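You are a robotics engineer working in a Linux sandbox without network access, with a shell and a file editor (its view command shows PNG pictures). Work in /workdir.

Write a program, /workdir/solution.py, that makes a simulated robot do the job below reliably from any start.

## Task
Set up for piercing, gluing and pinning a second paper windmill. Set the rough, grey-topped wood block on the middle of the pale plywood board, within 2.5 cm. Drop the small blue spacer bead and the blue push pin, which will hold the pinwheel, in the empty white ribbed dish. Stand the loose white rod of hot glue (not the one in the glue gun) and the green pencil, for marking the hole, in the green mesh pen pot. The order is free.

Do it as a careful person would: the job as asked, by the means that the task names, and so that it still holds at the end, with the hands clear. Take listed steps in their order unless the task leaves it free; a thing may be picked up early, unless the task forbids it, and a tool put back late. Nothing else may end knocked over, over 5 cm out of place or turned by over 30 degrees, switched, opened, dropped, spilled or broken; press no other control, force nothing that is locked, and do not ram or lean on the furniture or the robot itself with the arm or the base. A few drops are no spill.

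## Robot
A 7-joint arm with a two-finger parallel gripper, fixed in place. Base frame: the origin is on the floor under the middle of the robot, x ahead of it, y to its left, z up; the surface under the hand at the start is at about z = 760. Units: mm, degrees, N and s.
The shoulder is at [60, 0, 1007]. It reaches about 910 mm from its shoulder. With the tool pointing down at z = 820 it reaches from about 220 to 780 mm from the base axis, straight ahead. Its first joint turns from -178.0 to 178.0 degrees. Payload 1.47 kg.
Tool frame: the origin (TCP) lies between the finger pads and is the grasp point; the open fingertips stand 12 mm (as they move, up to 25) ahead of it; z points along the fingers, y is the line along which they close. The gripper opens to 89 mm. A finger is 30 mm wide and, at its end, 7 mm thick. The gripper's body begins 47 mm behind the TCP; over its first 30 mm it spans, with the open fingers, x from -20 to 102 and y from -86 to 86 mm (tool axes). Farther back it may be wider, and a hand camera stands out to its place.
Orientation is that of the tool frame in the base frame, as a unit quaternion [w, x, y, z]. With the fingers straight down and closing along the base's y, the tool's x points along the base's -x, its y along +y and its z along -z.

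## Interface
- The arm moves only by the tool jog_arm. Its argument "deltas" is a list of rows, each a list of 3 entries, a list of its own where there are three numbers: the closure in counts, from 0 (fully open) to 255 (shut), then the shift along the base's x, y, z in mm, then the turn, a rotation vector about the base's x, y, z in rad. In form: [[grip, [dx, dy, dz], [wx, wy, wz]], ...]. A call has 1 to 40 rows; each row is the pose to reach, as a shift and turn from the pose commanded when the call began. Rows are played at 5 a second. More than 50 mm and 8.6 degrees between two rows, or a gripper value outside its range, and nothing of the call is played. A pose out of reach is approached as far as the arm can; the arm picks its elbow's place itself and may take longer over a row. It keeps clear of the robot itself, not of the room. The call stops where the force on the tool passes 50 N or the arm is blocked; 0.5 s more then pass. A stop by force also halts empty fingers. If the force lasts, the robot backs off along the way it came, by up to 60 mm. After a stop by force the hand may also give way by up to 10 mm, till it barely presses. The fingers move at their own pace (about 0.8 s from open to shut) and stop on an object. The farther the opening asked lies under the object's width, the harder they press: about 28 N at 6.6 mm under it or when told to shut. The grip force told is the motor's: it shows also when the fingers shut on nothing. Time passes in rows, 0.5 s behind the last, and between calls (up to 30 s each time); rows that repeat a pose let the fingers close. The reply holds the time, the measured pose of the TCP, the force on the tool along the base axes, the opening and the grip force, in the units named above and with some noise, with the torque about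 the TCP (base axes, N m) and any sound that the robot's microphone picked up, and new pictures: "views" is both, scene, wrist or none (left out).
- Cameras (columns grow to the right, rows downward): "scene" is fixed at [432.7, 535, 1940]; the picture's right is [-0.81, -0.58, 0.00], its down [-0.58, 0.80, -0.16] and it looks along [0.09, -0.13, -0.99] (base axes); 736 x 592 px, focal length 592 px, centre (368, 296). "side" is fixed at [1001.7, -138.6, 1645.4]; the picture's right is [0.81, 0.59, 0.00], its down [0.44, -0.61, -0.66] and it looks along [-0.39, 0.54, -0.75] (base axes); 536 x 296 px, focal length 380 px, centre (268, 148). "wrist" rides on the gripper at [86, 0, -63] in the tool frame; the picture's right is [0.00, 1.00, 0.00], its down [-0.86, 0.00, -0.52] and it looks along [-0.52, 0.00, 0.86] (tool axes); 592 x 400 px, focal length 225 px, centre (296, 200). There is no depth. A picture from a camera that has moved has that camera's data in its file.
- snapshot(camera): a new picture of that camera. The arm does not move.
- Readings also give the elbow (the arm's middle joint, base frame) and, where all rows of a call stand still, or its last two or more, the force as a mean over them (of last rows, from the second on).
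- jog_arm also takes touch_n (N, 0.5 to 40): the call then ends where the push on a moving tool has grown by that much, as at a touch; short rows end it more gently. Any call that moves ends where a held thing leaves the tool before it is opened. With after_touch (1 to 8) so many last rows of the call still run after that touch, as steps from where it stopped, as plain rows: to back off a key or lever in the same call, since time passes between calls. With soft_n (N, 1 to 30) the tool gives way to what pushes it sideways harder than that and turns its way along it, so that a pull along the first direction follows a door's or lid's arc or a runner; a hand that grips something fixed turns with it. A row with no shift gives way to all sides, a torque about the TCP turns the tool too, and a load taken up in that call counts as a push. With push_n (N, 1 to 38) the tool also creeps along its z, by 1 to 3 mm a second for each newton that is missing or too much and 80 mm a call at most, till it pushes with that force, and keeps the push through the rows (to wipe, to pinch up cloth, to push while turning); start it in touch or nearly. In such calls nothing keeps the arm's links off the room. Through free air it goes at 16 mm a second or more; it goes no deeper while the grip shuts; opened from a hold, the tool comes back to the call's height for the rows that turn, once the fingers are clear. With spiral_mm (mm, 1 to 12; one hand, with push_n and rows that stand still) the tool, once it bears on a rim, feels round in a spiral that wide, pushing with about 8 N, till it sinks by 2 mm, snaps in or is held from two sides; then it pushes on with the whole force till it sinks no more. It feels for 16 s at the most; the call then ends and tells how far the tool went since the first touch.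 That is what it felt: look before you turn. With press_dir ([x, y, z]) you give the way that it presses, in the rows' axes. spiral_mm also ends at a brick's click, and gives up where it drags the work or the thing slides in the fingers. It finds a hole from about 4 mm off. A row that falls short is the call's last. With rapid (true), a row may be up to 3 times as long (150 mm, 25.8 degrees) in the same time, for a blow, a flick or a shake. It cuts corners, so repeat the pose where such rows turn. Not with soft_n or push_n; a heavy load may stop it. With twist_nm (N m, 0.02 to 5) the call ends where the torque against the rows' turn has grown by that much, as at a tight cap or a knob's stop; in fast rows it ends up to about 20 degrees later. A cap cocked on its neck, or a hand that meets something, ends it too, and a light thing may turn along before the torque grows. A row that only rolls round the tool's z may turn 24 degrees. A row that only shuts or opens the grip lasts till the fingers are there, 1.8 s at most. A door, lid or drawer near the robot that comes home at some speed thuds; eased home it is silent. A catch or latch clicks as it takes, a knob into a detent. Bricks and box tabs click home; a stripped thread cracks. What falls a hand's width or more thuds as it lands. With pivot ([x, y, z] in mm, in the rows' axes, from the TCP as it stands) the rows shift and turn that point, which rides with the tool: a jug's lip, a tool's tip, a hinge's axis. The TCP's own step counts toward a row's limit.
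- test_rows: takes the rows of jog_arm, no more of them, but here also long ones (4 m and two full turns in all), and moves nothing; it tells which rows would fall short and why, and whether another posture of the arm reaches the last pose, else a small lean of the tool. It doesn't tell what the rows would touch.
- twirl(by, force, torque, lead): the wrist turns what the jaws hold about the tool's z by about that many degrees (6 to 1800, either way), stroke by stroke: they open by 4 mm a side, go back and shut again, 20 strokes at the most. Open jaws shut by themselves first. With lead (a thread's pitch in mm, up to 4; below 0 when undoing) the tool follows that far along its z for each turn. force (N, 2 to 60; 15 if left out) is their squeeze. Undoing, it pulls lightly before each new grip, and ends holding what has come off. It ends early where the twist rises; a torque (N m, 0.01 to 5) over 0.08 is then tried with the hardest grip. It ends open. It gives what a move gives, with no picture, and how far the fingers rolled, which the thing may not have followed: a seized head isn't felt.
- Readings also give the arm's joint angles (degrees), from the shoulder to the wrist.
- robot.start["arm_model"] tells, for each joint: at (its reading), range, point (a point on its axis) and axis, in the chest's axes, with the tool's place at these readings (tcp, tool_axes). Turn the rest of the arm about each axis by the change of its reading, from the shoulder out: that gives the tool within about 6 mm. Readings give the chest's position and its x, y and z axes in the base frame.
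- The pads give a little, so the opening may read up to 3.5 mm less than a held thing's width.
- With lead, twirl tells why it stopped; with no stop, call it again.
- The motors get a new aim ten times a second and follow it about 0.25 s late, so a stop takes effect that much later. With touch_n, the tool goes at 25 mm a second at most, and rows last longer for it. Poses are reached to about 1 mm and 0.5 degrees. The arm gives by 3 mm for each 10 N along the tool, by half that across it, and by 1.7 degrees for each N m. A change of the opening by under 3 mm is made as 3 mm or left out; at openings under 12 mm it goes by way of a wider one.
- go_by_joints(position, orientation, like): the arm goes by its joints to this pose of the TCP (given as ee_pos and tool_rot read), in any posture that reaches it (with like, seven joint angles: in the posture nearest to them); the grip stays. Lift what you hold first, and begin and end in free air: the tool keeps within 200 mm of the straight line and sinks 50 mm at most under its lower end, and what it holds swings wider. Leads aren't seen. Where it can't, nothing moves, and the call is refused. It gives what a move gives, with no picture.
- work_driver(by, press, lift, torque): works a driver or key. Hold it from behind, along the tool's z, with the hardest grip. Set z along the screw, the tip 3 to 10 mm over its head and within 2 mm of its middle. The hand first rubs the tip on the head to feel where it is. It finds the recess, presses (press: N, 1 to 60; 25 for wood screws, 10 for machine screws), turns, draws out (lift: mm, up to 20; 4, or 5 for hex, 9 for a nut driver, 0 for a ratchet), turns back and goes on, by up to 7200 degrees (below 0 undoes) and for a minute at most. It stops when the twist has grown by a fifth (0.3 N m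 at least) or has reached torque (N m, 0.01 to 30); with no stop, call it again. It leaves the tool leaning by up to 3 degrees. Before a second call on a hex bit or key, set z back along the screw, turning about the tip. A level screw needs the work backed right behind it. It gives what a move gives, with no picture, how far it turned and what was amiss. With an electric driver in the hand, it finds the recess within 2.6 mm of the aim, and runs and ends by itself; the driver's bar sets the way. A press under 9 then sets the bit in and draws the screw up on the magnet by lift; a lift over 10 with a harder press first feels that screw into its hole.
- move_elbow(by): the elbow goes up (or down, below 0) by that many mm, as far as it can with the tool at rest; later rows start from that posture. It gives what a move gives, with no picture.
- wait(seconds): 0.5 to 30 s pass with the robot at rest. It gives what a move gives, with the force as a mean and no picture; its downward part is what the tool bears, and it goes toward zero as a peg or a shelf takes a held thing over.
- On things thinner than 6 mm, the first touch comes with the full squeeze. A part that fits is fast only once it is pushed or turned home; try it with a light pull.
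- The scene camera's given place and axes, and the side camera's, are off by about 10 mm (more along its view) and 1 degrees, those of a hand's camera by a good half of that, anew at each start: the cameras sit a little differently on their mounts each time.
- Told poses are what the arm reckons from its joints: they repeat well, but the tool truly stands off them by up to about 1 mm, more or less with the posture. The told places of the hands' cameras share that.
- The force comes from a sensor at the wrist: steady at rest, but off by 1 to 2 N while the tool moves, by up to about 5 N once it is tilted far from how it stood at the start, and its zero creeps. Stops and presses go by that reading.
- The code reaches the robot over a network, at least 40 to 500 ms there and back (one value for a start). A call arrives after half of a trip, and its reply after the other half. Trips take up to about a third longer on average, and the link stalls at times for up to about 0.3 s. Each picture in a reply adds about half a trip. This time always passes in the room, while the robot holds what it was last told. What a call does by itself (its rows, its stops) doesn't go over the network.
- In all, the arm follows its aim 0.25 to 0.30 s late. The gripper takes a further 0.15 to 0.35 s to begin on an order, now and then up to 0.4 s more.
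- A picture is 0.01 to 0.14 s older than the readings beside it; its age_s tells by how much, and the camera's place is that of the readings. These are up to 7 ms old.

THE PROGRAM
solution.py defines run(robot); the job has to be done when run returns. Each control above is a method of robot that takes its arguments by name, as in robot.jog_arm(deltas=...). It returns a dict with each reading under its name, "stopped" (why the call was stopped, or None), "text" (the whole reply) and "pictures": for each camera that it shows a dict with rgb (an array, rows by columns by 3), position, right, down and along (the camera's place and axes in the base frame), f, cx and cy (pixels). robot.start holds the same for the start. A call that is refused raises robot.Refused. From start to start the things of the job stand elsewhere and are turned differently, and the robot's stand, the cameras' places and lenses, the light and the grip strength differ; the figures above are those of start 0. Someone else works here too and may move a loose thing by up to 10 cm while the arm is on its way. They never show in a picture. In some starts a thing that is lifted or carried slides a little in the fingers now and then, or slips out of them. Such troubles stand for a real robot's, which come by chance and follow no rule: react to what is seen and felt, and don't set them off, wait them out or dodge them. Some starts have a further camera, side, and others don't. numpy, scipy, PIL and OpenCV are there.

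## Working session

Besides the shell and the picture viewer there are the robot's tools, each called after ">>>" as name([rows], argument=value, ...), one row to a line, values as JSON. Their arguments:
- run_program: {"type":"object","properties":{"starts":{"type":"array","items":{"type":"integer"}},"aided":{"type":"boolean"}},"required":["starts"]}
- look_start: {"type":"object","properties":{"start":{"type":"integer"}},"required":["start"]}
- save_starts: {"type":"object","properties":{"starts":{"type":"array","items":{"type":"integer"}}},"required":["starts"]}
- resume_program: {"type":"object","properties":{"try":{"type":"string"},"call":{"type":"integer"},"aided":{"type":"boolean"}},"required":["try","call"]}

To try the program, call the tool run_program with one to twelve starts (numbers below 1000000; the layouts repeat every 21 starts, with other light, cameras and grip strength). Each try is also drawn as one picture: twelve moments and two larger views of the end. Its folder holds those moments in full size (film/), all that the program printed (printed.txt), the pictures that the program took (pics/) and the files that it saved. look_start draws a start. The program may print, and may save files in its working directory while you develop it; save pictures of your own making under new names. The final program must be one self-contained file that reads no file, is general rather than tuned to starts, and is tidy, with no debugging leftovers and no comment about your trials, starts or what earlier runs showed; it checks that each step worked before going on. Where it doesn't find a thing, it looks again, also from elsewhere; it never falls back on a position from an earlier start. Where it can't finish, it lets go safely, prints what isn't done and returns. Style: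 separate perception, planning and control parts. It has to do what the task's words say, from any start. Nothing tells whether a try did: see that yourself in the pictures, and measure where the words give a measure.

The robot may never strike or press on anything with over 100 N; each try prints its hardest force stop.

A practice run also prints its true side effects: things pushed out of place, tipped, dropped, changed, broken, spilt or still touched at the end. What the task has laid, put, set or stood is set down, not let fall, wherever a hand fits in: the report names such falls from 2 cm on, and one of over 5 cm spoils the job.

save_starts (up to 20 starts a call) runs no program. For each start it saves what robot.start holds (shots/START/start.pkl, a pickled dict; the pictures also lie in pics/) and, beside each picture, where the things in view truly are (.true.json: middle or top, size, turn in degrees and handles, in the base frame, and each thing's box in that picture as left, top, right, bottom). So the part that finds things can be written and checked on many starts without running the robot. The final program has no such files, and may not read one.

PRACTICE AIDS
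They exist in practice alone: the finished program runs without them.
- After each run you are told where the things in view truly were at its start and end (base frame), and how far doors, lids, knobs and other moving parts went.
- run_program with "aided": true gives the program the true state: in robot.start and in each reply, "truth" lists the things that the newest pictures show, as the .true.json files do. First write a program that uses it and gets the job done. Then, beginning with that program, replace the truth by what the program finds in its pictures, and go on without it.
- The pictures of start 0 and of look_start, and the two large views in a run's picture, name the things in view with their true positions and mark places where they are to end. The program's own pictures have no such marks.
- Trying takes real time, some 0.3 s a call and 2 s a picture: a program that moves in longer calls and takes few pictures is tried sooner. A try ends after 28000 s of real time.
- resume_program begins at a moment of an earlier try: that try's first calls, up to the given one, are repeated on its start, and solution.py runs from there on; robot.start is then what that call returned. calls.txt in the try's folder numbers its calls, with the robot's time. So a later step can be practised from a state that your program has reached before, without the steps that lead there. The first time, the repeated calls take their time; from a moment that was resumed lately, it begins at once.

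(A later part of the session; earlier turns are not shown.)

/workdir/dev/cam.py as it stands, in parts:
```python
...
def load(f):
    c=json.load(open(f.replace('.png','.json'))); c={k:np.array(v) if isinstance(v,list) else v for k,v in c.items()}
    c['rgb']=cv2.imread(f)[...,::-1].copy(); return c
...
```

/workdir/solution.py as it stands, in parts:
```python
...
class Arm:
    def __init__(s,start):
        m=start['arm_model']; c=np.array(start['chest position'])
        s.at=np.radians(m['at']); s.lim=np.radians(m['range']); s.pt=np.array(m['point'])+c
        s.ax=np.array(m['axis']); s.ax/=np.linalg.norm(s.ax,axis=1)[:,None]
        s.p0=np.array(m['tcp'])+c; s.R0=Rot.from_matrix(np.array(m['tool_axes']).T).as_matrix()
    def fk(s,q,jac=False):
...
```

View /workdir/view/a.png

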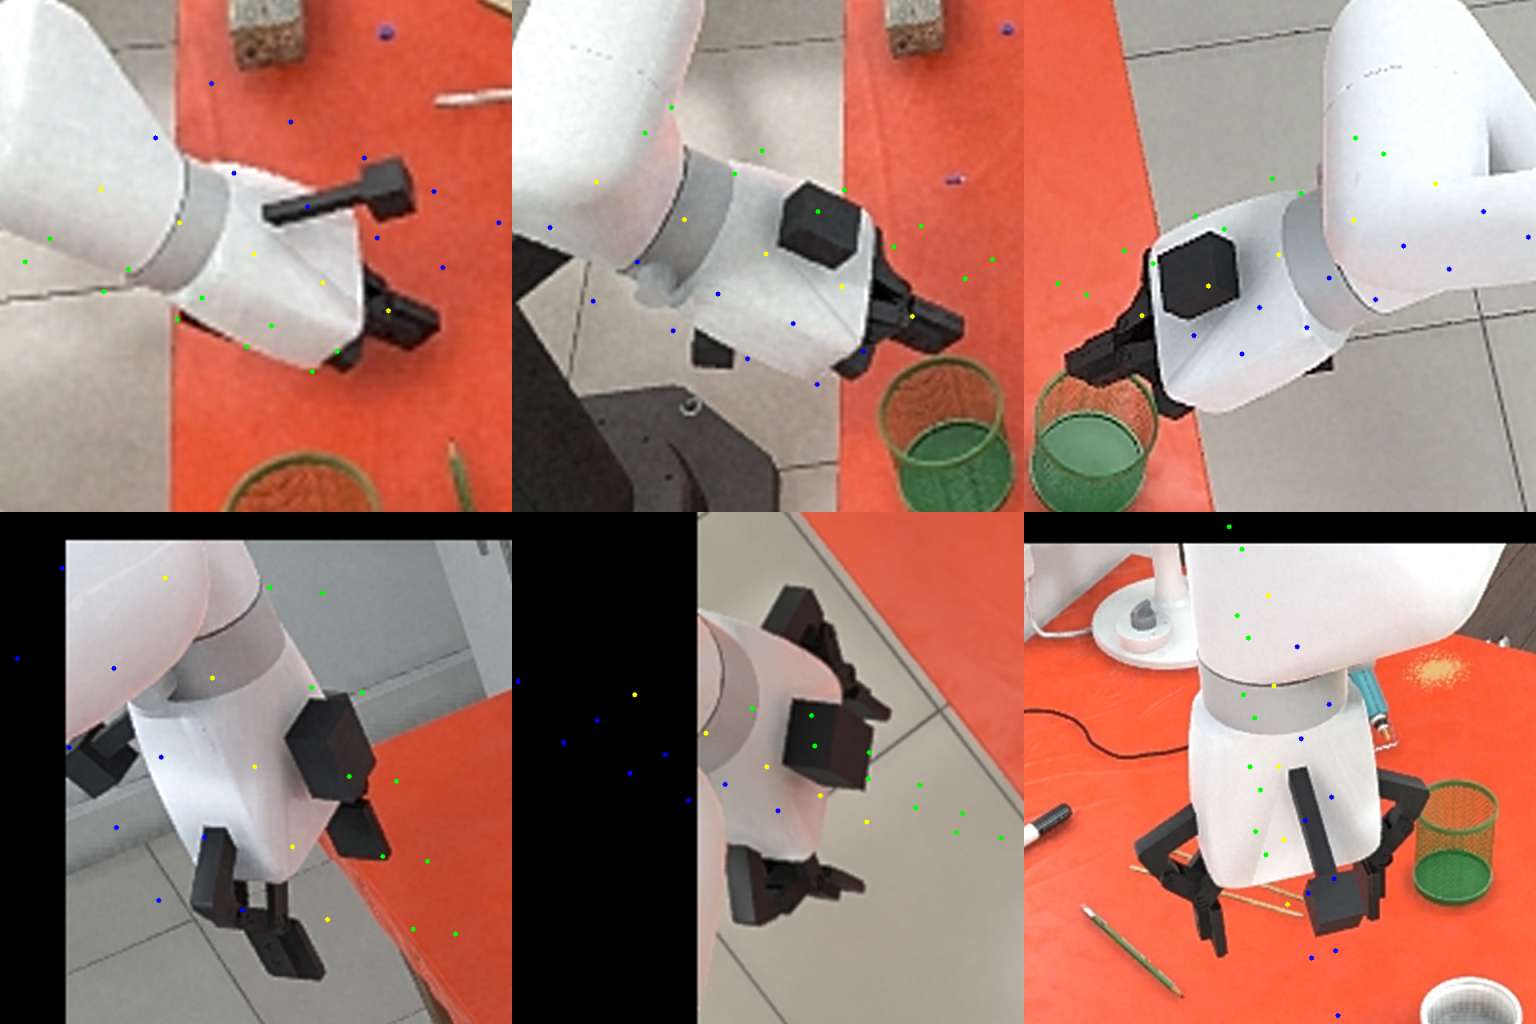

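```bash
cd /workdir; mkdir -p src; cat > src/a_head.py <<'E'
"""Set a craft table up for a second paper windmill.

The wood block goes on the plywood board, the bead and the push pin into the dish, and the
glue rod and the pencil into the pen pot. Lengths are in mm, in the robot's base frame.

Perception  calibrates the hand camera on the fingers and fits the things' outlines.
Planning    chooses grasps, releases and paths that the arm reaches and that stay clear.
Control     moves the hand and reports what it feels.
Job         looks, does one step, checks it, and goes on until nothing is left to do.
"""
from dataclasses import dataclass, field, replace
from itertools import product

import cv2
import numpy as np
from scipy import ndimage
from scipy.optimize import least_squares
from scipy.spatial.transform import Rotation

# ======================================================================================
# What is known beforehand
# ======================================================================================

TABLE_Z = 760.0
UP = np.array([0.0, 0.0, 1.0])

SIZE = {  # length, width and height of each thing as it rests on the table
    "block": (136.0, 48.0, 45.0),
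    "board": (130.0, 90.0, 9.0),
    "dish": (89.0, 89.0, 46.0),
    "pot": (80.0, 80.0, 98.0),
    "rod": (100.0, 7.0, 7.0),
    "pencil": (172.0, 7.5, 7.5),
    "bead": (12.0, 12.0, 6.0),
    "pin": (15.0, 9.0, 9.0),
}
HOLLOW = {"dish": (37.0, 8.0), "pot": (37.0, 4.0)}  # inner radius, height of the floor
GOAL = {"bead": "dish", "pin": "dish", "block": "board", "rod": "pot", "pencil": "pot"}
STICKS = ("rod", "pencil")
TRINKETS = ("bead", "pin")

FULL_GAP = 88.8
PAD_HALF_WIDTH = 15.0
CAMERA_PITCH = np.radians(31.0)  # at this tilt of the tool its camera looks straight down


class Trouble(Exception):
    """A step went wrong; the job lets go, looks again and retries."""


@dataclass
class Thing:
    name: str
    xy: np.ndarray
    yaw: float = 0.0
    base: float = TABLE_Z  # height of its underside
    score: float = 1.0

    @property
    def top(self):
        return self.base + SIZE[self.name][2]

    @property
    def middle(self):
        return np.append(self.xy, (self.base + self.top) / 2)

    def to_base(self, points):
        """Points given along, across and above the thing's foot, in the base frame."""
        return np.asarray(points) @ turn_about_z(self.yaw).T + np.append(self.xy, self.base)


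@dataclass
class Pose:
    p: np.ndarray
    R: np.ndarray
    q: np.ndarray = None  # joint angles that reach it

    def shifted(self, by):
        return Pose(self.p + by, self.R, self.q)

    def to_base(self, points):
        return np.asarray(points) @ self.R.T + self.p

    def to_tool(self, points):
        return (np.asarray(points) - self.p) @ self.R


def heading(angle):
    return np.array([np.cos(angle), np.sin(angle), 0.0])


def wrap(angle, period=2 * np.pi):
    return (angle + period / 2) % period - period / 2


def turn_about_z(angle):
    c, s = np.cos(angle), np.sin(angle)
    return np.array([[c, -s, 0.0], [s, c, 0.0], [0.0, 0.0, 1.0]])


def turn_between(start, end):
    return Rotation.from_matrix(end @ start.T).as_rotvec()


def tool_axes(azimuth, tilt=0.0):
    """Fingers down, the camera on the azimuth's side; a tilt points the fingers that way."""
    x = heading(azimuth) * np.cos(tilt) + UP * np.sin(tilt)
    z = heading(azimuth) * np.sin(tilt) - UP * np.cos(tilt)
    return np.column_stack([x, np.cross(z, x), z])


def tip_reach(gap):
    """How far the fingertips stand ahead of the TCP at this opening."""
    return np.sqrt(55.0 ** 2 - (gap / 2 - 9.0) ** 2) - 29.9


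def grid(*axes):
    return np.stack(np.meshgrid(*axes, indexing="ij"), -1).reshape(-1, len(axes))


def box_points(x, y, z, step):
    """Points on the faces of a box that is given by its three ranges."""
    axes = [np.linspace(a, b, int(np.ceil(abs(b - a) / step)) + 1) for a, b in (x, y, z)]
    points = grid(*axes)
    return points[np.any([np.isin(points[:, k], r) for k, r in enumerate((x, y, z))], axis=0)]


def finger_boxes(gap):
    """The moving parts of the gripper as boxes in the tool frame."""
    g, t = gap / 2, tip_reach(gap)
    half = [((-15.5, 15.5), (g, g + 8), (t - 40, t)),
            ((-9, 9), (g + 8, g + 16), (t - 40, t - 14)),
            ((-16, 16), (g, g + 21), (t - 56, t - 37)),
            ((-17, 17), (10, g + 21), (-55, t - 50)),
            ((-10, 10), (g + 16, g + 35), (t - 70, t - 48)),
            ((-10, 10), (30, max(g + 42, 62)), (-95, t - 62))]
    return half + [(x, (-y[1], -y[0]), z) for x, y, z in half]


E
cat > src/c_plan.py <<'E'
# ======================================================================================
# Planning
# ======================================================================================

class Arm:
    """Kinematics of the arm, for many postures at once."""

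    LEVER = 300.0  # mm that count as much as one radian
    ELBOW_MIN = np.radians(31.0)  # the elbow is straight at about 23 degrees

    def __init__(self, start):
        model, chest = start["arm_model"], np.array(start["chest position"])
        self.zero = np.radians(model["at"])
        self.points = np.array(model["point"]) + chest
        self.axes = np.array(model["axis"]) / np.linalg.norm(model["axis"], axis=1)[:, None]
        self.tcp = np.array(model["tcp"]) + chest
        self.tool = Rotation.from_matrix(np.array(model["tool_axes"]).T).as_matrix()
        self.shoulder = self.points[0]
        self.low, self.high = (np.radians(model["range"]) + np.radians([8, -8])).T
        self.low[3] = self.ELBOW_MIN

    def bearing(self, xy):
        return np.arctan2(xy[1] - self.shoulder[1], xy[0] - self.shoulder[0])

    def forward(self, q):
        """Tool places and axes, and the joints' places and axes, for the rows of q."""
        R, t = np.tile(np.eye(3), (len(q), 1, 1)), np.zeros((len(q), 3))
        places, axes = [], []
        for point, axis, angle in zip(self.points, self.axes, (q - self.zero).T):
            places.append(R @ point + t)
            axes.append(R @ axis)
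            R = R @ Rotation.from_rotvec(np.outer(angle, axis)).as_matrix()
            t = places[-1] - R @ point
        return R @ self.tcp + t, R @ self.tool, np.stack(places, 1), np.stack(axes, 1)

    def inverse(self, p, R, q, rounds=45):
        """Postures near q, with the elbow up, for the poses; and which of them get there."""
        for _ in range(rounds):
            at, turned, places, axes = self.forward(q)
            miss = np.hstack([p - at, self.LEVER * Rotation.from_matrix(
                R @ turned.transpose(0, 2, 1)).as_rotvec()])
            J = np.concatenate([np.cross(axes, at[:, None] - places), self.LEVER * axes], 2)
            back = J @ np.linalg.inv(J.transpose(0, 2, 1) @ J + 60.0 * np.eye(6))
            pull = -0.15 * q * np.eye(7)[2]
            step = pull + np.einsum("nij,nj->ni", back, miss - np.einsum("nij,ni->nj", J, pull))
            step *= np.minimum(1.0, 0.3 / (np.abs(step).max(1, keepdims=True) + 1e-9))
            q = np.clip(q + step, self.low, self.high)
        return q, np.linalg.norm(miss, axis=1) < 1.0

    def strain(self, q):
        """A cost that grows near the joints' ends and in awkward postures."""
        room = np.degrees(np.minimum(q - self.low, self.high - q))
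        angle = np.degrees(q)
        return ((np.clip(1 - room / 25, 0, 1) ** 2).sum(1) * 2 + np.abs(angle[:, 2]) / 60
                + np.clip(10 - angle[:, 5], 0, None) / 60 + np.abs(angle[:, 4]) / 300
                + np.abs(angle[:, 6]) / 500)

    def solve(self, poses):
        """Gives each pose its easiest posture; returns the strains, infinite if out of reach."""
        p, R = np.array([x.p for x in poses]), np.array([x.R for x in poses])
        least = np.full(len(poses), np.inf)
        for roll in (0.0, -1.2, 1.2):
            q = np.tile([0.0, 0.4, 0.0, 1.6, roll, 0.9, 0.0], (len(poses), 1))
            q[:, 0] = self.bearing((p - 200 * R[:, :, 2]).T)
            off = self.forward(q)[1].transpose(0, 2, 1) @ R
            q[:, 6] = np.arctan2(off[:, 1, 0] - off[:, 0, 1], off[:, 0, 0] + off[:, 1, 1])
            q, reached = self.inverse(p, R, np.clip(q, self.low, self.high))
            strain = np.where(reached, self.strain(q), np.inf)
            for k in np.flatnonzero(strain < least):
                least[k], poses[k].q = strain[k], q[k]
        return least

    def follow(self, poses, seeds):
        """As solve, but in postures next to the seeds."""
        q, reached = self.inverse(np.array([x.p for x in poses]), np.array([x.R for x in poses]),
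                                  np.array(seeds), 25)
        for pose, angles in zip(poses, q):
            pose.q = angles
        return np.where(reached, self.strain(q), np.inf)


BODY = np.vstack([box_points(*box, 12.0) for box in (
    ((-20, 20), (-52, 52), (-77, -47)),
    ((-38, 38), (-54, 54), (-150, -77)),
    ((68, 103), (-18, 18), (-92, -46)),  # the camera
    ((38, 75), (-6, 6), (-125, -85)),  # its bracket
    ((-82, -30), (-23, 23), (-125, -68)))])  # the box opposite
WRIST_RADIUS = 56.0


def hand_points(gap):
    boxes = finger_boxes(gap)
    return np.vstack([BODY] + [box_points(*box, 4.5 if box[2][1] > -5 else 9.0) for box in boxes])


def outside_distance(*excess):
    """Signed distance from a shape, given by how far a point exceeds each of its bounds."""
    excess = np.array(excess)
    return np.linalg.norm(np.maximum(excess, 0), axis=0) + np.minimum(excess.max(0), 0)


def segment_distance(points, a, b):
    along = np.clip((points - a) @ (b - a) / ((b - a) @ (b - a)), 0, 1)
    return np.linalg.norm(points - a - along[..., None] * (b - a), axis=-1)


def thing_distance(thing, points):
    length, width, _ = SIZE[thing.name]
    offset, above = points[:, :2] - thing.xy, points[:, 2] - thing.top
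    if thing.name in HOLLOW:
        inner, floor = HOLLOW[thing.name]
        radius = np.hypot(*offset.T)
        wall = outside_distance(np.maximum(radius - width / 2, inner - radius), above)
        return np.minimum(wall, outside_distance(radius - width / 2, points[:, 2] - thing.base - floor))
    along, across = np.abs(offset @ turn_about_z(thing.yaw)[:2, :2]).T
    return outside_distance(along - length / 2, across - width / 2, above)


class Room:
    """What the hand has to stay clear of, but for the things named in ignore."""

    FAR = 60.0

    def __init__(self, world, ignore=()):
        self.things = [t for name, t in world.things.items() if name not in ignore]
        self.standing = [ends for name, ends in world.standing.items() if name not in ignore]
        self.clutter = world.clutter

    def distance(self, points):
        least = np.minimum(self.clutter.distance(points), self.FAR + WRIST_RADIUS)
        middle = points[:, :2].mean(0)
        spread = np.linalg.norm(points[:, :2] - middle, axis=1).max()
        for thing in self.things:
            if np.linalg.norm(thing.xy - middle) < spread + SIZE[thing.name][0] / 2 + self.FAR:
                least = np.minimum(least, thing_distance(thing, points))
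        for foot, head in self.standing:
            least = np.minimum(least, segment_distance(points, foot, head) - 4.0)
        return least

    def clearance(self, poses, shape):
        """The least room between a shape (tool frame) at the poses and anything on the table."""
        points = np.vstack([pose.to_base(shape) for pose in poses])
        ceiling = max([TABLE_Z + 60] + [t.top for t in self.things] + [h[2] for _, h in self.standing])
        points = points[points[:, 2] < ceiling + self.FAR]
        return min(self.distance(points).min(), self.FAR) if len(points) else self.FAR

    def wrist_clearance(self, arm, q):
        """The same for the arm's last links, which also have to miss the table."""
        p, R, places, _ = arm.forward(np.array(q))
        balls = np.vstack([places[:, 5], places[:, 6], p - 190 * R[:, :, 2],
                           0.75 * places[:, 5] + 0.25 * places[:, 3]])
        return np.minimum(self.distance(balls), balls[:, 2] - TABLE_Z).min() - WRIST_RADIUS


def crowding(clearance, wanted):
    """A cost that is nil from the wanted clearance on, and prohibitive at none."""
    return np.inf if clearance < 1.0 else 8.0 * max(0.0, 1 - clearance / wanted) ** 2


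@dataclass
class Move:
    """A straight way in from a hover pose to the pose where the fingers shut or open."""
    pose: Pose
    hover: Pose
    gap: float
    cost: float
    tilt: float = 0.0
    load: np.ndarray = field(default_factory=lambda: np.zeros((0, 3)))  # the thing, in tool axes

    def sweep(self):
        return [self.pose.shifted((self.hover.p - self.pose.p) * s) for s in (0, 0.1, 0.25, 0.5, 0.75, 1)]


def table_grasp(point, azimuth, tilt, pad_x, gap, cost, height=0.0):
    """The fingertips' lowest corner at height, their edge at pad_x right over the point."""
    R = tool_axes(azimuth, tilt)
    p = np.append(point, 0.0) - R @ [pad_x, 0.0, tip_reach(gap)]
    p[2] = TABLE_Z + height + PAD_HALF_WIDTH * abs(np.sin(tilt)) + tip_reach(gap) * np.cos(tilt)
    back = UP - R[:, 2]
    hover = Pose(p + 95.0 * back / np.linalg.norm(back), R)
    return Move(Pose(p, R), hover, gap, cost, tilt)


def trinket_grasps(thing):
    """Across the pin's head; any way round on the bead. Upright wherever the arm allows."""
    for turn, (tilt, pad_x, cost), gap in product(
            range(0, 360, 15),
            ((0, 0, 0), (0, -7, 0.8), (0, 7, 0.8), (10, -7, 1), (20, -9, 2), (32, -11, 3.5)), (30.0, 21.0)):
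        askew = abs(np.sin(np.radians(turn))) if thing.name == "pin" else 0.0
        yield table_grasp(thing.xy, thing.yaw + np.radians(turn), np.radians(tilt), pad_x, gap,
                          cost + 6 * askew + (30 - gap) / 9, thing.base - TABLE_Z)


def stick_grasps(thing):
    """Near the upper end to be, the fingers leaning toward the foot to be."""
    spots = {"rod": ((85, 0), (78, 1.5)), "pencil": ((122, 0), (135, 0.4), (148, 1.2), (110, 1))}
    for flip, tilt, (from_foot, cost), gap in product(
            (0, np.pi), (30, 22, 38, 14), spots[thing.name], (26.0, 18.0)):
        azimuth = thing.yaw + flip
        point = thing.xy + heading(azimuth)[:2] * (SIZE[thing.name][0] / 2 - from_foot)
        move = table_grasp(point, azimuth, np.radians(tilt), -PAD_HALF_WIDTH, gap,
                           cost + abs(tilt - 30) / 10 + (26 - gap) / 8, thing.base - TABLE_Z)
        half = heading(azimuth) * SIZE[thing.name][0] / 2
        move.load = move.pose.to_tool(np.linspace(thing.middle + half, thing.middle - half, 30))
        yield move


def block_grasps(thing):
    """Across its width, near its middle."""
    length, width, height = SIZE["block"]
    outline = thing.to_base(box_points((-length / 2, length / 2), (-width / 2, width / 2), (0, height), 12))
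    for flip, tilt, shift, gap in product((0, np.pi), (0, 10, 20, 30, 38, -10), (0, -15, 15, -28), (76.0, 62.0)):
        azimuth = thing.yaw + flip
        R = tool_axes(azimuth, np.radians(tilt))
        p = thing.middle + heading(azimuth) * shift + UP * 6.0 - R[:, 2] * 6.0
        back = UP - R[:, 2]
        move = Move(Pose(p, R), Pose(p + 115.0 * back / np.linalg.norm(back), R), gap,
                    abs(tilt) / 12 + abs(shift) / 12 + (76 - gap) / 14, np.radians(tilt))
        move.load = move.pose.to_tool(outline)
        yield move


def grasps(thing):
    if thing.name in TRINKETS:
        return list(trinket_grasps(thing))
    return list(stick_grasps(thing) if thing.name in STICKS else block_grasps(thing))


def dish_releases(dish, grasp, world):
    """The fingertips a little over the dish's floor, near its middle."""
    floor = dish.base + HOLLOW["dish"][1]
    for turn, tilt, height in product(range(0, 360, 20), (0, 10, 20, 30), (11, 18, 26)):
        R = tool_axes(np.radians(turn), np.radians(tilt))
        tips = np.append(dish.xy, floor + height) + heading(np.radians(turn)) * tilt * 0.3
        p = tips - R[:, 2] * tip_reach(12.0)
        swing = np.linalg.norm(turn_between(grasp.pose.R, R))
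        yield Move(Pose(p, R), Pose(p + UP * (52.0 - height), R), 21.0,
                   tilt / 12 + (height - 11) / 8 + 0.5 * swing, np.radians(tilt), grasp.load)


def board_releases(board, grasp, world):
    """The block level on the board's middle, and along it where the arm allows."""
    for turn in range(0, 360, 15):
        R = tool_axes(board.yaw + np.radians(turn), grasp.tilt)
        block = grasp.load @ R.T
        p = np.append(board.xy, board.top) - np.append(block[:, :2].mean(0), block[:, 2].min())
        swing = np.linalg.norm(turn_between(grasp.pose.R, R))
        yield Move(Pose(p, R), Pose(p + UP * 35.0, R), 68.0,
                   1.5 * abs(np.sin(np.radians(turn))) + 0.2 * swing, grasp.tilt, grasp.load)


def pot_releases(pot, grasp, world):
    """The stick's foot on the pot's floor, its head leaning to the wall beyond the fingers."""
    inner, floor = HOLLOW["pot"]
    foot, head = grasp.load[0], grasp.load[-1]
    length = np.linalg.norm(head - foot)
    slant = np.arctan2((foot - head)[2], (foot - head)[0])
    inside = min(length, SIZE["pot"][2] - floor)
    sides = (0, -14, 14) if world.standing else (0,)
    heights = (0,) if length > 1.3 * inside else (0, 6, 12)
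    for turn, lean, out, side, height in product(range(0, 360, 20), (12, 18, 25), (25, 20, 14), sides, heights):
        way, lean = heading(np.radians(turn)), np.radians(lean)
        tilt = np.pi / 2 - slant - lean
        R = tool_axes(np.radians(turn) + np.pi, -tilt)
        back = out - inside * np.tan(lean)
        spot = np.append(pot.xy, pot.base + floor + height) + way * back + np.cross(UP, way) * side
        final_lean = np.degrees(np.arctan2(inner - 4 - back, inside))
        if np.hypot(max(out, -back), side) < inner - 8:
            p = spot - R @ foot
            yield Move(Pose(p, R), Pose(p + UP * (SIZE["pot"][2] + 18.0 - height), R), 19.0,
                       final_lean / 15 + height / 8 + np.degrees(tilt) / 40, tilt, grasp.load)


RELEASES = {"dish": dish_releases, "board": board_releases, "pot": pot_releases}


class Planner:
    def __init__(self, arm, world):
        self.arm, self.world = arm, world

    def rank(self, moves, room, wanted, gaps=(), carried=False, keep=12):
        """The cheapest of the moves that the arm reaches and that stay clear, best first."""
        strain = self.arm.solve([m.pose for m in moves])
        moves = [replace(m, cost=m.cost + s) for m, s in zip(moves, strain) if s < np.inf]
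        if not moves:
            return []
        strain = self.arm.follow([m.hover for m in moves], [m.pose.q for m in moves])
        shapes, ranked = {}, []
        for cost, k in sorted((m.cost + s / 2, k) for k, (m, s) in enumerate(zip(moves, strain))):
            if cost == np.inf or (len(ranked) >= keep and cost > ranked[keep - 1].cost):
                break
            move = moves[k]
            if move.gap not in shapes:
                shapes[move.gap] = np.vstack([hand_points(g) for g in (move.gap, *gaps)])
            sweep = move.sweep()
            cost += crowding(room.clearance(sweep, shapes[move.gap]), wanted)
            cost += crowding(room.wrist_clearance(self.arm, [move.pose.q, move.hover.q]), 25.0)
            if carried and len(move.load) and cost < np.inf:
                lifted = [pose.shifted(UP * 12.0) for pose in sweep]
                cost += crowding(room.clearance(lifted, move.load) + 2.0, 12.0) / 2
            if cost < np.inf:
                ranked = sorted(ranked + [replace(move, cost=cost)], key=lambda m: m.cost)
        return ranked[:keep]

    def releases(self, name, grasp, near=None):
        """Ways to let go of a held thing at its goal; those like the pose near are preferred."""
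        goal = self.world.things[GOAL[name]]
        moves = list(RELEASES[goal.name](goal, grasp, self.world))
        for move in moves if near else ():
            move.cost += 2.0 * np.linalg.norm(turn_between(near.R, move.pose.R))
        return self.rank(moves, Room(self.world, [name]), 8.0, carried=True, keep=1)

    def grasp(self, name, near=None, avoid=()):
        """The best grasp from which the thing can also be delivered, or None."""
        moves = grasps(self.world.things[name])
        for move in moves:
            if near:
                move.cost += 1.5 * np.linalg.norm(turn_between(near.R, move.pose.R))
            move.cost += sum(np.linalg.norm(turn_between(R, move.pose.R)) < 0.1 for R in avoid)
        best, delivery = None, {}
        for move in self.rank(moves, Room(self.world, [name]), 12.0, keep=60 if name == "block" else 6):
            if best and move.cost + min(delivery.values()) - 1.0 > best.cost:
                break
            kind = 0 if name in TRINKETS else (round(move.tilt, 2), *np.round(move.load.mean(0) / 10))
            if kind not in delivery:
                delivery[kind] = min([m.cost for m in self.releases(name, move)], default=np.inf)
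            if move.cost + delivery[kind] < (best.cost if best else np.inf):
                best = replace(move, cost=move.cost + delivery[kind])
        return best

    def within_reach(self, poses, seeds):
        """Draws the poses toward the shoulder as far as the arm needs."""
        for _ in range(12):
            short = np.isinf(self.arm.follow(poses, seeds))
            if not short.any():
                return True
            for pose in (pose for pose, out in zip(poses, short) if out):
                pose.p = pose.p - 18.0 * heading(self.arm.bearing(pose.p))
        return False

    def route(self, start, goal, gap, load=(), ignore=()):
        """Short hops from start to goal, as low as what stands on the table allows."""
        room = Room(self.world, ignore)
        shape = np.vstack([hand_points(gap), np.reshape(load, (-1, 3))])
        margin = min(18.0, room.clearance([start, goal], shape) - 4.0)
        floor = min(pose.to_base(shape)[:, 2].min() for pose in (start, goal)) - 12.0
        hops = int(np.ceil(max(np.abs(goal.q - start.q).max() / 0.75,
                               np.linalg.norm(goal.p - start.p) / 220.0, 1)))
        for rise in (0, 25, 50, 80, 110, 150, 200, 260):
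            shares = np.linspace(0, 1, hops + 1)[slice(None) if rise else slice(1, -1)]
            seeds = start.q + np.outer(shares, goal.q - start.q)
            level = min(start.p[2], goal.p[2]) + rise
            path = [Pose(start.p + s * (goal.p - start.p), R)
                    for s, R in zip(shares, self.arm.forward(seeds)[1] if len(seeds) else ())]
            for pose in path:
                pose.p[2] = max(pose.p[2], level)
            if path and not self.within_reach(path, seeds):
                continue
            path = [start] + path + [goal]
            q = np.vstack([np.linspace(a.q, b.q, 9) for a, b in zip(path, path[1:])])
            passed = [Pose(p, R) for p, R in zip(*self.arm.forward(q)[:2])]
            if (min(pose.to_base(shape)[:, 2].min() for pose in passed) > min(floor, TABLE_Z + 40)
                    and room.clearance(passed, shape) > margin and room.wrist_clearance(self.arm, q) > 0):
                return [b for a, b in zip(path, path[1:]) if b is goal or np.abs(b.q - a.q).max() > 0.02]
        raise Trouble("no clear way there")

    def outlook(self, xy, height, azimuth=None):
        """A pose from which the camera looks down on a point from about that height."""
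        bearing = self.arm.bearing(xy)
        poses, costs = [], []
        for turn, pitch, nearer in product((0, -0.5, 0.5, -1.2, 1.2), (0, 0.2, -0.2, -0.4), (0, 50, 110)):
            R = tool_axes((bearing if azimuth is None else azimuth) + turn, CAMERA_PITCH + pitch)
            camera = np.append(xy, TABLE_Z + height) - heading(bearing) * nearer
            poses.append(Pose(camera - R @ CAMERA_PLACE, R))
            costs.append(abs(turn) + 3 * abs(pitch) + nearer / 40)
        costs = np.array(costs) + self.arm.solve(poses)
        room, shape = Room(self.world), hand_points(FULL_GAP)
        for k in np.argsort(costs):
            if costs[k] < np.inf and room.clearance([poses[k]], shape) > 20:
                return poses[k]
        raise Trouble("no place to look from")


E
cat > src/d_control.py <<'E'
# ======================================================================================
# Control
# ======================================================================================

class Hand:
    """Moves the tool and keeps track of what it was told and what it feels."""

    def __init__(self, robot):
        self.robot = robot
        self.reading = robot.start
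        self.aim = self.pose
        self.closure = 0
        self.holding = None  # the opening at which the fingers closed on a thing

    @property
    def pose(self):
        w, x, y, z = self.reading["tool_rot"]
        return Pose(np.array(self.reading["ee_pos"], float), Rotation.from_quat([x, y, z, w]).as_matrix(),
                    np.radians(self.reading["joint angles"]))

    @property
    def gap(self):
        return self.reading["finger_gap"]

    def note(self, reading, goal):
        """Takes a reply in; tells whether the tool got to its goal."""
        self.reading = reading
        pose = self.pose
        arrived = (not reading["stopped"] and np.linalg.norm(pose.p - goal.p) < 3.0
                   and np.linalg.norm(turn_between(pose.R, goal.R)) < 0.03)
        self.aim = goal if arrived else pose
        return arrived

    def check_load(self):
        if self.holding is None:
            return
        if self.reading["stopped"]:
            self.note(self.robot.wait(seconds=0.5), self.aim)
        if self.gap < 0.4 * self.holding:
            self.holding = None
            raise Trouble("it slipped out of the fingers")

    def jog(self, goal, step, **options):
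        """A straight move in rows of that length; tells whether it got there."""
        shift, turn = goal.p - self.aim.p, turn_between(self.aim.R, goal.R)
        count = int(np.clip(np.ceil(max(np.linalg.norm(shift) / step, np.linalg.norm(turn) / 0.12)), 1, 40))
        rows = [[self.closure, (shift * s).tolist(), (turn * s).tolist()]
                for s in np.arange(1, count + 1) / count]
        arrived = self.note(self.robot.jog_arm(deltas=rows, **options), goal)
        self.check_load()
        return arrived

    def line(self, goal, step=25.0):
        if not self.jog(goal, step) and np.linalg.norm(self.pose.p - goal.p) > 6.0:
            raise Trouble("the arm did not get there")

    def feel(self, goal, step, force=3.0):
        """Moves toward the goal until something is touched; tells whether it was."""
        self.jog(goal, step, touch_n=force)
        return np.linalg.norm(self.aim.p - goal.p) > 0.3

    def hop(self, goal):
        """A short move by the joints, which also sets the arm's posture."""
        x, y, z, w = Rotation.from_matrix(goal.R).as_quat()
        try:
            reading = self.robot.go_by_joints(position=goal.p.tolist(), orientation=[w, x, y, z],
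                                              like=np.degrees(goal.q).tolist())
        except self.robot.Refused:
            return self.line(goal)
        arrived = self.note(reading, goal)
        self.check_load()
        if not arrived and np.linalg.norm(self.pose.p - goal.p) > 8.0:
            raise Trouble("the arm was stopped on its way")

    def set_gap(self, gap):
        closure = int(round(255 * (1 - np.clip(gap / FULL_GAP, 0, 1))))
        self.holding = None
        if closure != self.closure:
            self.closure = closure
            self.note(self.robot.jog_arm(deltas=[[closure, [0, 0, 0], [0, 0, 0]]] * 2), self.aim)

    def grip(self, width):
        """Shuts the fingers on something of about that width."""
        self.set_gap(0.0)
        if not max(width - 6.0, 2.0) < self.gap < width + 12.0:
            raise Trouble(f"the fingers closed to {self.gap:.1f} mm, not on {width:.0f} mm")
        self.holding = self.gap

    def picture(self, camera="wrist"):
        reply = self.robot.snapshot(camera=camera)
        return reply["pictures"][camera]


E
cat > dev/aided_job.py <<'E'
import pickle,time
CAMERA_PLACE=np.array([86.,0,-63])
NAMES={'rough wood block':'block','plywood base board':'board','paint dish':'dish','pen pot':'pot','hot glue refill':'rod','pencil':'pencil','spacer bead':'bead','push pin':'pin'}
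class NoClutter:
    def distance(self,p): return np.full(len(p),999.)
class World:
    def __init__(s): s.things={}; s.standing={}; s.clutter=NoClutter()
def run(robot):
    hand=Hand(robot); arm=Arm(robot.start); world=World(); pl=Planner(arm,world); log=[]; last={}
    def look(tag,cam='wrist'):
        r=robot.snapshot(camera=cam)
        log.append(dict(tag=tag,cam=cam,pic=r['pictures'][cam],reading={k:v for k,v in hand.reading.items() if k not in('pictures','truth')},truth=r['truth']))
        for t in r['truth']:
            n=NAMES.get(t['name'])
            if not n: continue
            if n in last and np.linalg.norm(np.array(t['centre'])-last[n])>3 and n!=cur[0]: print('   MOVED',n,last[n],t['centre'],'at',tag,hand.reading['clock'])
            last[n]=t['centre']
            if n==cur[0] and hand.holding: print('   inhand',tag,np.round(hand.pose.to_tool(t['centre']),1),t['tilt'],t['yaw'],hand.gap)
            if n in done or (n==cur[0] and hand.holding): continue
            yaw=np.radians(t['yaw']+(90 if n in('rod','pin') else 0))
            world.things[n]=Thing(n,np.array(t['centre'][:2]),yaw)
        return {NAMES.get(t['name']):t for t in r['truth']}
    def travel(goal,load=(),ignore=()):
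        t0=time.time(); path=pl.route(hand.pose,goal,hand.gap,load,ignore); t1=time.time(); c=hand.reading['clock']
        for p in path: hand.hop(p)
        print('   travel',len(path),'zmax',round(max(p.p[2] for p in path)),np.round(np.degrees(goal.q)),np.round(np.degrees(hand.pose.q)),'plan %.1f real %.1f sim %.1f'%(t1-t0,time.time()-t1,hand.reading['clock']-c))
    done=[]; cur=[None]
    look('start'); look('start','scene')
    b0=np.radians(45) if world.things['block'].xy[0]<400 else 0
    for k,b in enumerate((0.55,0,-0.55)):
        travel(pl.outlook(arm.shoulder[:2]+heading(b0+b)[:2]*520,400)); look('survey')
        if k==1:
            for g in (44,0): hand.set_gap(g); look('fingers')
            hand.set_gap(89)
    for name in ('bead','pin','block','rod','pencil'):
      cur[0]=name
      for attempt in range(3):
        try:
            print('==',name,attempt,hand.reading['clock'])
            g=None
            for k in range(3):
                t0=time.time(); th=world.things[name]; g=pl.grasp(name,g.pose if g else None)
                if g is None: raise Trouble('no grasp')
                print('   grasp',np.round(g.pose.p),'az',round(np.degrees(np.arctan2(g.pose.R[1,0],g.pose.R[0,0]))),'tilt',round(np.degrees(g.tilt)),'gap',g.gap,'cost %.1f'%g.cost,'t %.1f'%(time.time()-t0))
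                travel(g.hover); hand.set_gap(g.gap); look('hover '+name)
                if np.linalg.norm(world.things[name].xy-th.xy)<2: break
            hand.line(g.pose.shifted((g.hover.p-g.pose.p)*0.15)); look('near '+name)
            if name=='block': hand.feel(g.pose,5)
            else:
                hand.line(g.pose.shifted(UP*4),5); t=hand.feel(g.pose.shifted(-UP*2),1); print('   touch',t,np.round(hand.pose.p-g.pose.p,1),hand.reading['ft_force'])
                hand.line(Pose(hand.aim.p+UP*0.4,g.pose.R))
            hand.grip(SIZE[name][1]); print('   gap',hand.gap,hand.reading['grasp_force'],hand.reading['ft_force'],'expect',np.round(g.pose.to_tool(world.things[name].middle),1)); look('gripped '+name)
            hand.line(hand.aim.shifted(UP*35),10); look('lifted '+name)
            del world.things[name]
            r=None
            for k in range(3):
                goal=world.things[GOAL[name]]
                rs=pl.releases(name,g,r.pose if r else None)
                if not rs: raise Trouble('no release')
                r=rs[0]; print('   release',np.round(r.pose.p),'az',round(np.degrees(np.arctan2(r.pose.R[1,0],r.pose.R[0,0]))),'tilt',round(np.degrees(r.tilt)),'cost %.1f'%r.cost,'clear %.1f'%Room(world).clearance(r.sweep(),hand_points(r.gap)))
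                travel(r.hover,g.load,[name]); look('over '+name); look('over '+name,'scene')
                if np.linalg.norm(world.things[GOAL[name]].xy-goal.xy)<2: break
            hand.feel(r.pose.shifted(UP*8),5); 
            t=hand.feel(r.pose.shifted(-UP*(0 if name in TRINKETS else 4)),1,2.); print('   touch',t,np.round(hand.pose.p-r.pose.p,1),hand.reading['ft_force']); T=look('down '+name); print('   down',T.get(name))
            hand.set_gap(r.gap); done.append(name); look('open '+name)
            hand.line(hand.aim.shifted(-r.pose.R[:,2]*45),10); hand.line(hand.aim.shifted(UP*(70 if name=='pencil' else 30)))
            if name=='pencil': world.standing[name]=(r.pose.to_base(g.load[0]),r.pose.to_base(g.load[-1]))
            if name=='rod': world.standing[name]=(r.pose.to_base(g.load[0]),r.pose.to_base(g.load[-1]))
            if name=='block': world.things[name]=Thing(name,goal.xy,np.arctan2(r.pose.R[1,0],r.pose.R[0,0]),goal.top)
            travel(pl.outlook(goal.xy,{'pot':330,'dish':230,'board':260}[goal.name])); T=look('check '+name); print('   end',T.get(name),T.get(goal.name,{}).get('centre'))
            break
        except Trouble as e:
            print('   TROUBLE',e,hand.reading['stopped'],hand.gap,hand.pose.p,hand.reading['clock'])
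            hand.set_gap(max(hand.gap,20)+8); hand.jog(hand.aim.shifted(UP*80),20)
            travel(pl.outlook(hand.pose.p[:2],400)); T=look('lost '+name); look('lost '+name,'scene'); print('   now',T.get(name))
            if name not in world.things: break
    cur[0]=None
    for b in (-0.55,0,0.55):
        travel(pl.outlook(arm.shoulder[:2]+heading(b0+b)[:2]*520,400)); look('final')
    pickle.dump(log,open('log.pkl','wb'))
E
cat src/a_head.py src/c_plan.py src/d_control.py dev/aided_job.py > solution.py
```

```text
(no output)
```

>>> run_program(starts=[0], aided=true)

```text
start 0: the program ran to its end; ended at 203 s after 172 calls; force stops 0; side effects: none; picture: runs/005_start0/film.png
truly, at the start (base frame, mm): rough wood block middle [252.0, 466.0, 782.0], turned -45.0 degrees; plywood base board middle [417.0, 625.0, 764.0], turned -87.0 degrees; spacer bead middle [344.0, 492.0, 763.0], turned -55.0 degrees; paint dish middle [565.0, 472.0, 783.0], turned -87.0 degrees; hot glue refill middle [453.0, 495.0, 763.0], turned -45.0 degrees; pen pot middle [612.0, 130.0, 809.0], turned -156.0 degrees; wooden windmill stand middle [948.0, 707.0, 782.0], turned -45.0 degrees; pencil middle [670.0, 200.0, 764.0], turned 141.0 degrees
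truly, at the end (base frame, mm): rough wood block middle [417.0, 625.0, 791.0], turned -87.0 degrees; plywood base board middle [417.0, 625.0, 764.0], turned -87.0 degrees; spacer bead middle [564.0, 472.0, 771.0], turned -57.0 degrees; paint dish middle [565.0, 472.0, 783.0], turned -87.0 degrees; push pin middle [574.0, 459.0, 773.0], turned 107.0 degrees; hot glue refill middle [601.0, 132.0, 811.0], turned -136.0 degrees; pen pot middle [612.0, 130.0, 809.0], turned -156.0 degrees; wooden windmill stand middle [948.0, 707.0, 782.0], turned -45.0 degrees; pencil middle [706.0, 122.0, 764.0], turned 140.0 degrees
truly, parts that move: chequered pinwheel hub turns from 0 (shut) to 360 (open) degrees: 0 at the start, 0 to 0 on the way, 0 at the end
ar 6.0
   travel 5 zmax 973 [  2.  46.   0.  52.  24. 108.  44.] [  3.  46.  -2.  52.  25. 108.  44.] plan 0.1 real 8.0 sim 9.1
   inhand over rod [16.   0.1 39. ] 25 -136.0 6.9
   inhand over rod [16.   0.1 39. ] 25 -136.0 6.9
   touch False [ 0.2  0.5 -4.1] [0.1, 0.2, -0.1]
   inhand down rod [16.1  0.1 39.1] 25 -136.0 6.9
   down {'name': 'hot glue refill', 'centre': [610.0, 132.0, 818.0], 'size': [7.0, 7.0, 100.0], 'yaw': -136.0, 'tilt': 25, 'foot_top_z': [771.0, 865.0]}
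   travel 3 zmax 992 [ 13.  -8.   0. 134.  -0.  23.   0.] [ 11.  -8.   3. 134.   0.  22.   0.] plan 0.0 real 2.8 sim 4.5
   end {'name': 'hot glue refill', 'centre': [601.0, 132.0, 811.0], 'size': [7.0, 7.0, 100.0], 'yaw': -136.0, 'tilt': 25, 'foot_top_z': [764.0, 858.0]} [612.0, 130.0, 809.0]
== pencil 0 160.6
   grasp [632. 231. 789.] az -39 tilt 30 gap 26.0 cost 3.6 t 2.6
   travel 3 zmax 955 [ 32.  25.   1. 103. -39.  49.  97.] [ 33.  26.  -1. 102. -39.  49.  96.] plan 0.0 real 3.8 sim 6.8
   touch True [-0. -0. -0.] [-0.4, -0.7, 0.7]
   TROUBLE the fingers closed to 0.0 mm, not on 8 mm None 0.0 [632.3 230.5 789. ] 176.4
   travel 3 zmax 1062 [ 22.  -3.   0. 117.  -0.  35.   0.] [ 17.  -3.   5. 117.   0.  35.  -0.] plan 0.0 real 3.1 sim 4.5
   MOVED pin [652.0, 838.0, 764.0] [574.0, 459.0, 773.0] at lost pencil 184.2
   now {'name': 'pencil', 'centre': [706.0, 122.0, 764.0], 'size': [172.0, 8.0, 8.0], 'yaw': 140.0, 'tilt': 0, 'foot_top_z': [760.0, 768.0]}
== pencil 1 184.2
   TROUBLE no grasp None 28.1 [ 594.9  214.5 1061.8] 184.2
   travel 1 zmax 1062 [ 22. -10.   0. 125.  -0.  35.   0.] [ 22. -11.   0. 125.   0.  34.  -0.] plan 0.0 real 0.9 sim 1.3
   now {'name': 'pencil', 'centre': [706.0, 122.0, 764.0], 'size': [172.0, 8.0, 8.0], 'yaw': 140.0, 'tilt': 0, 'foot_top_z': [760.0, 768.0]}
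== pencil 2 189.1
   TROUBLE no grasp None 36.1 [ 556.   198.3 1061.7] 189.1
   travel 1 zmax 1062 [ 22. -19.   0. 132.  -0.  35.   0.] [ 21. -19.   1. 132.   0.  35.  -0.] plan 0.0 real 0.8 sim 1.4
   now {'name': 'pencil', 'centre': [706.0, 122.0, 764.0], 'size': [172.0, 8.0, 8.0], 'yaw': 140.0, 'tilt': 0, 'foot_top_z': [760.0, 768.0]}
   travel 1 zmax 1062 [ 13. -22.   0. 135.  -0.  36.   0.] [ 14. -22.  -0. 135.   0.  36.  -0.] plan 0.0 real 1.4 sim 2.4
   travel 2 zmax 1062 [ 45. -22.   0. 135.  -0.  36.   0.] [ 44. -22.   1. 135.   0.  36.   0.] plan 0.0 real 2.7 sim 3.4
   travel 2 zmax 1062 [ 77. -22.   0. 135.  -0.  36.   0.] [ 75. -22.   2. 135.   1.  36.  -1.] plan 0.0 real 1.9 sim 2.6
```

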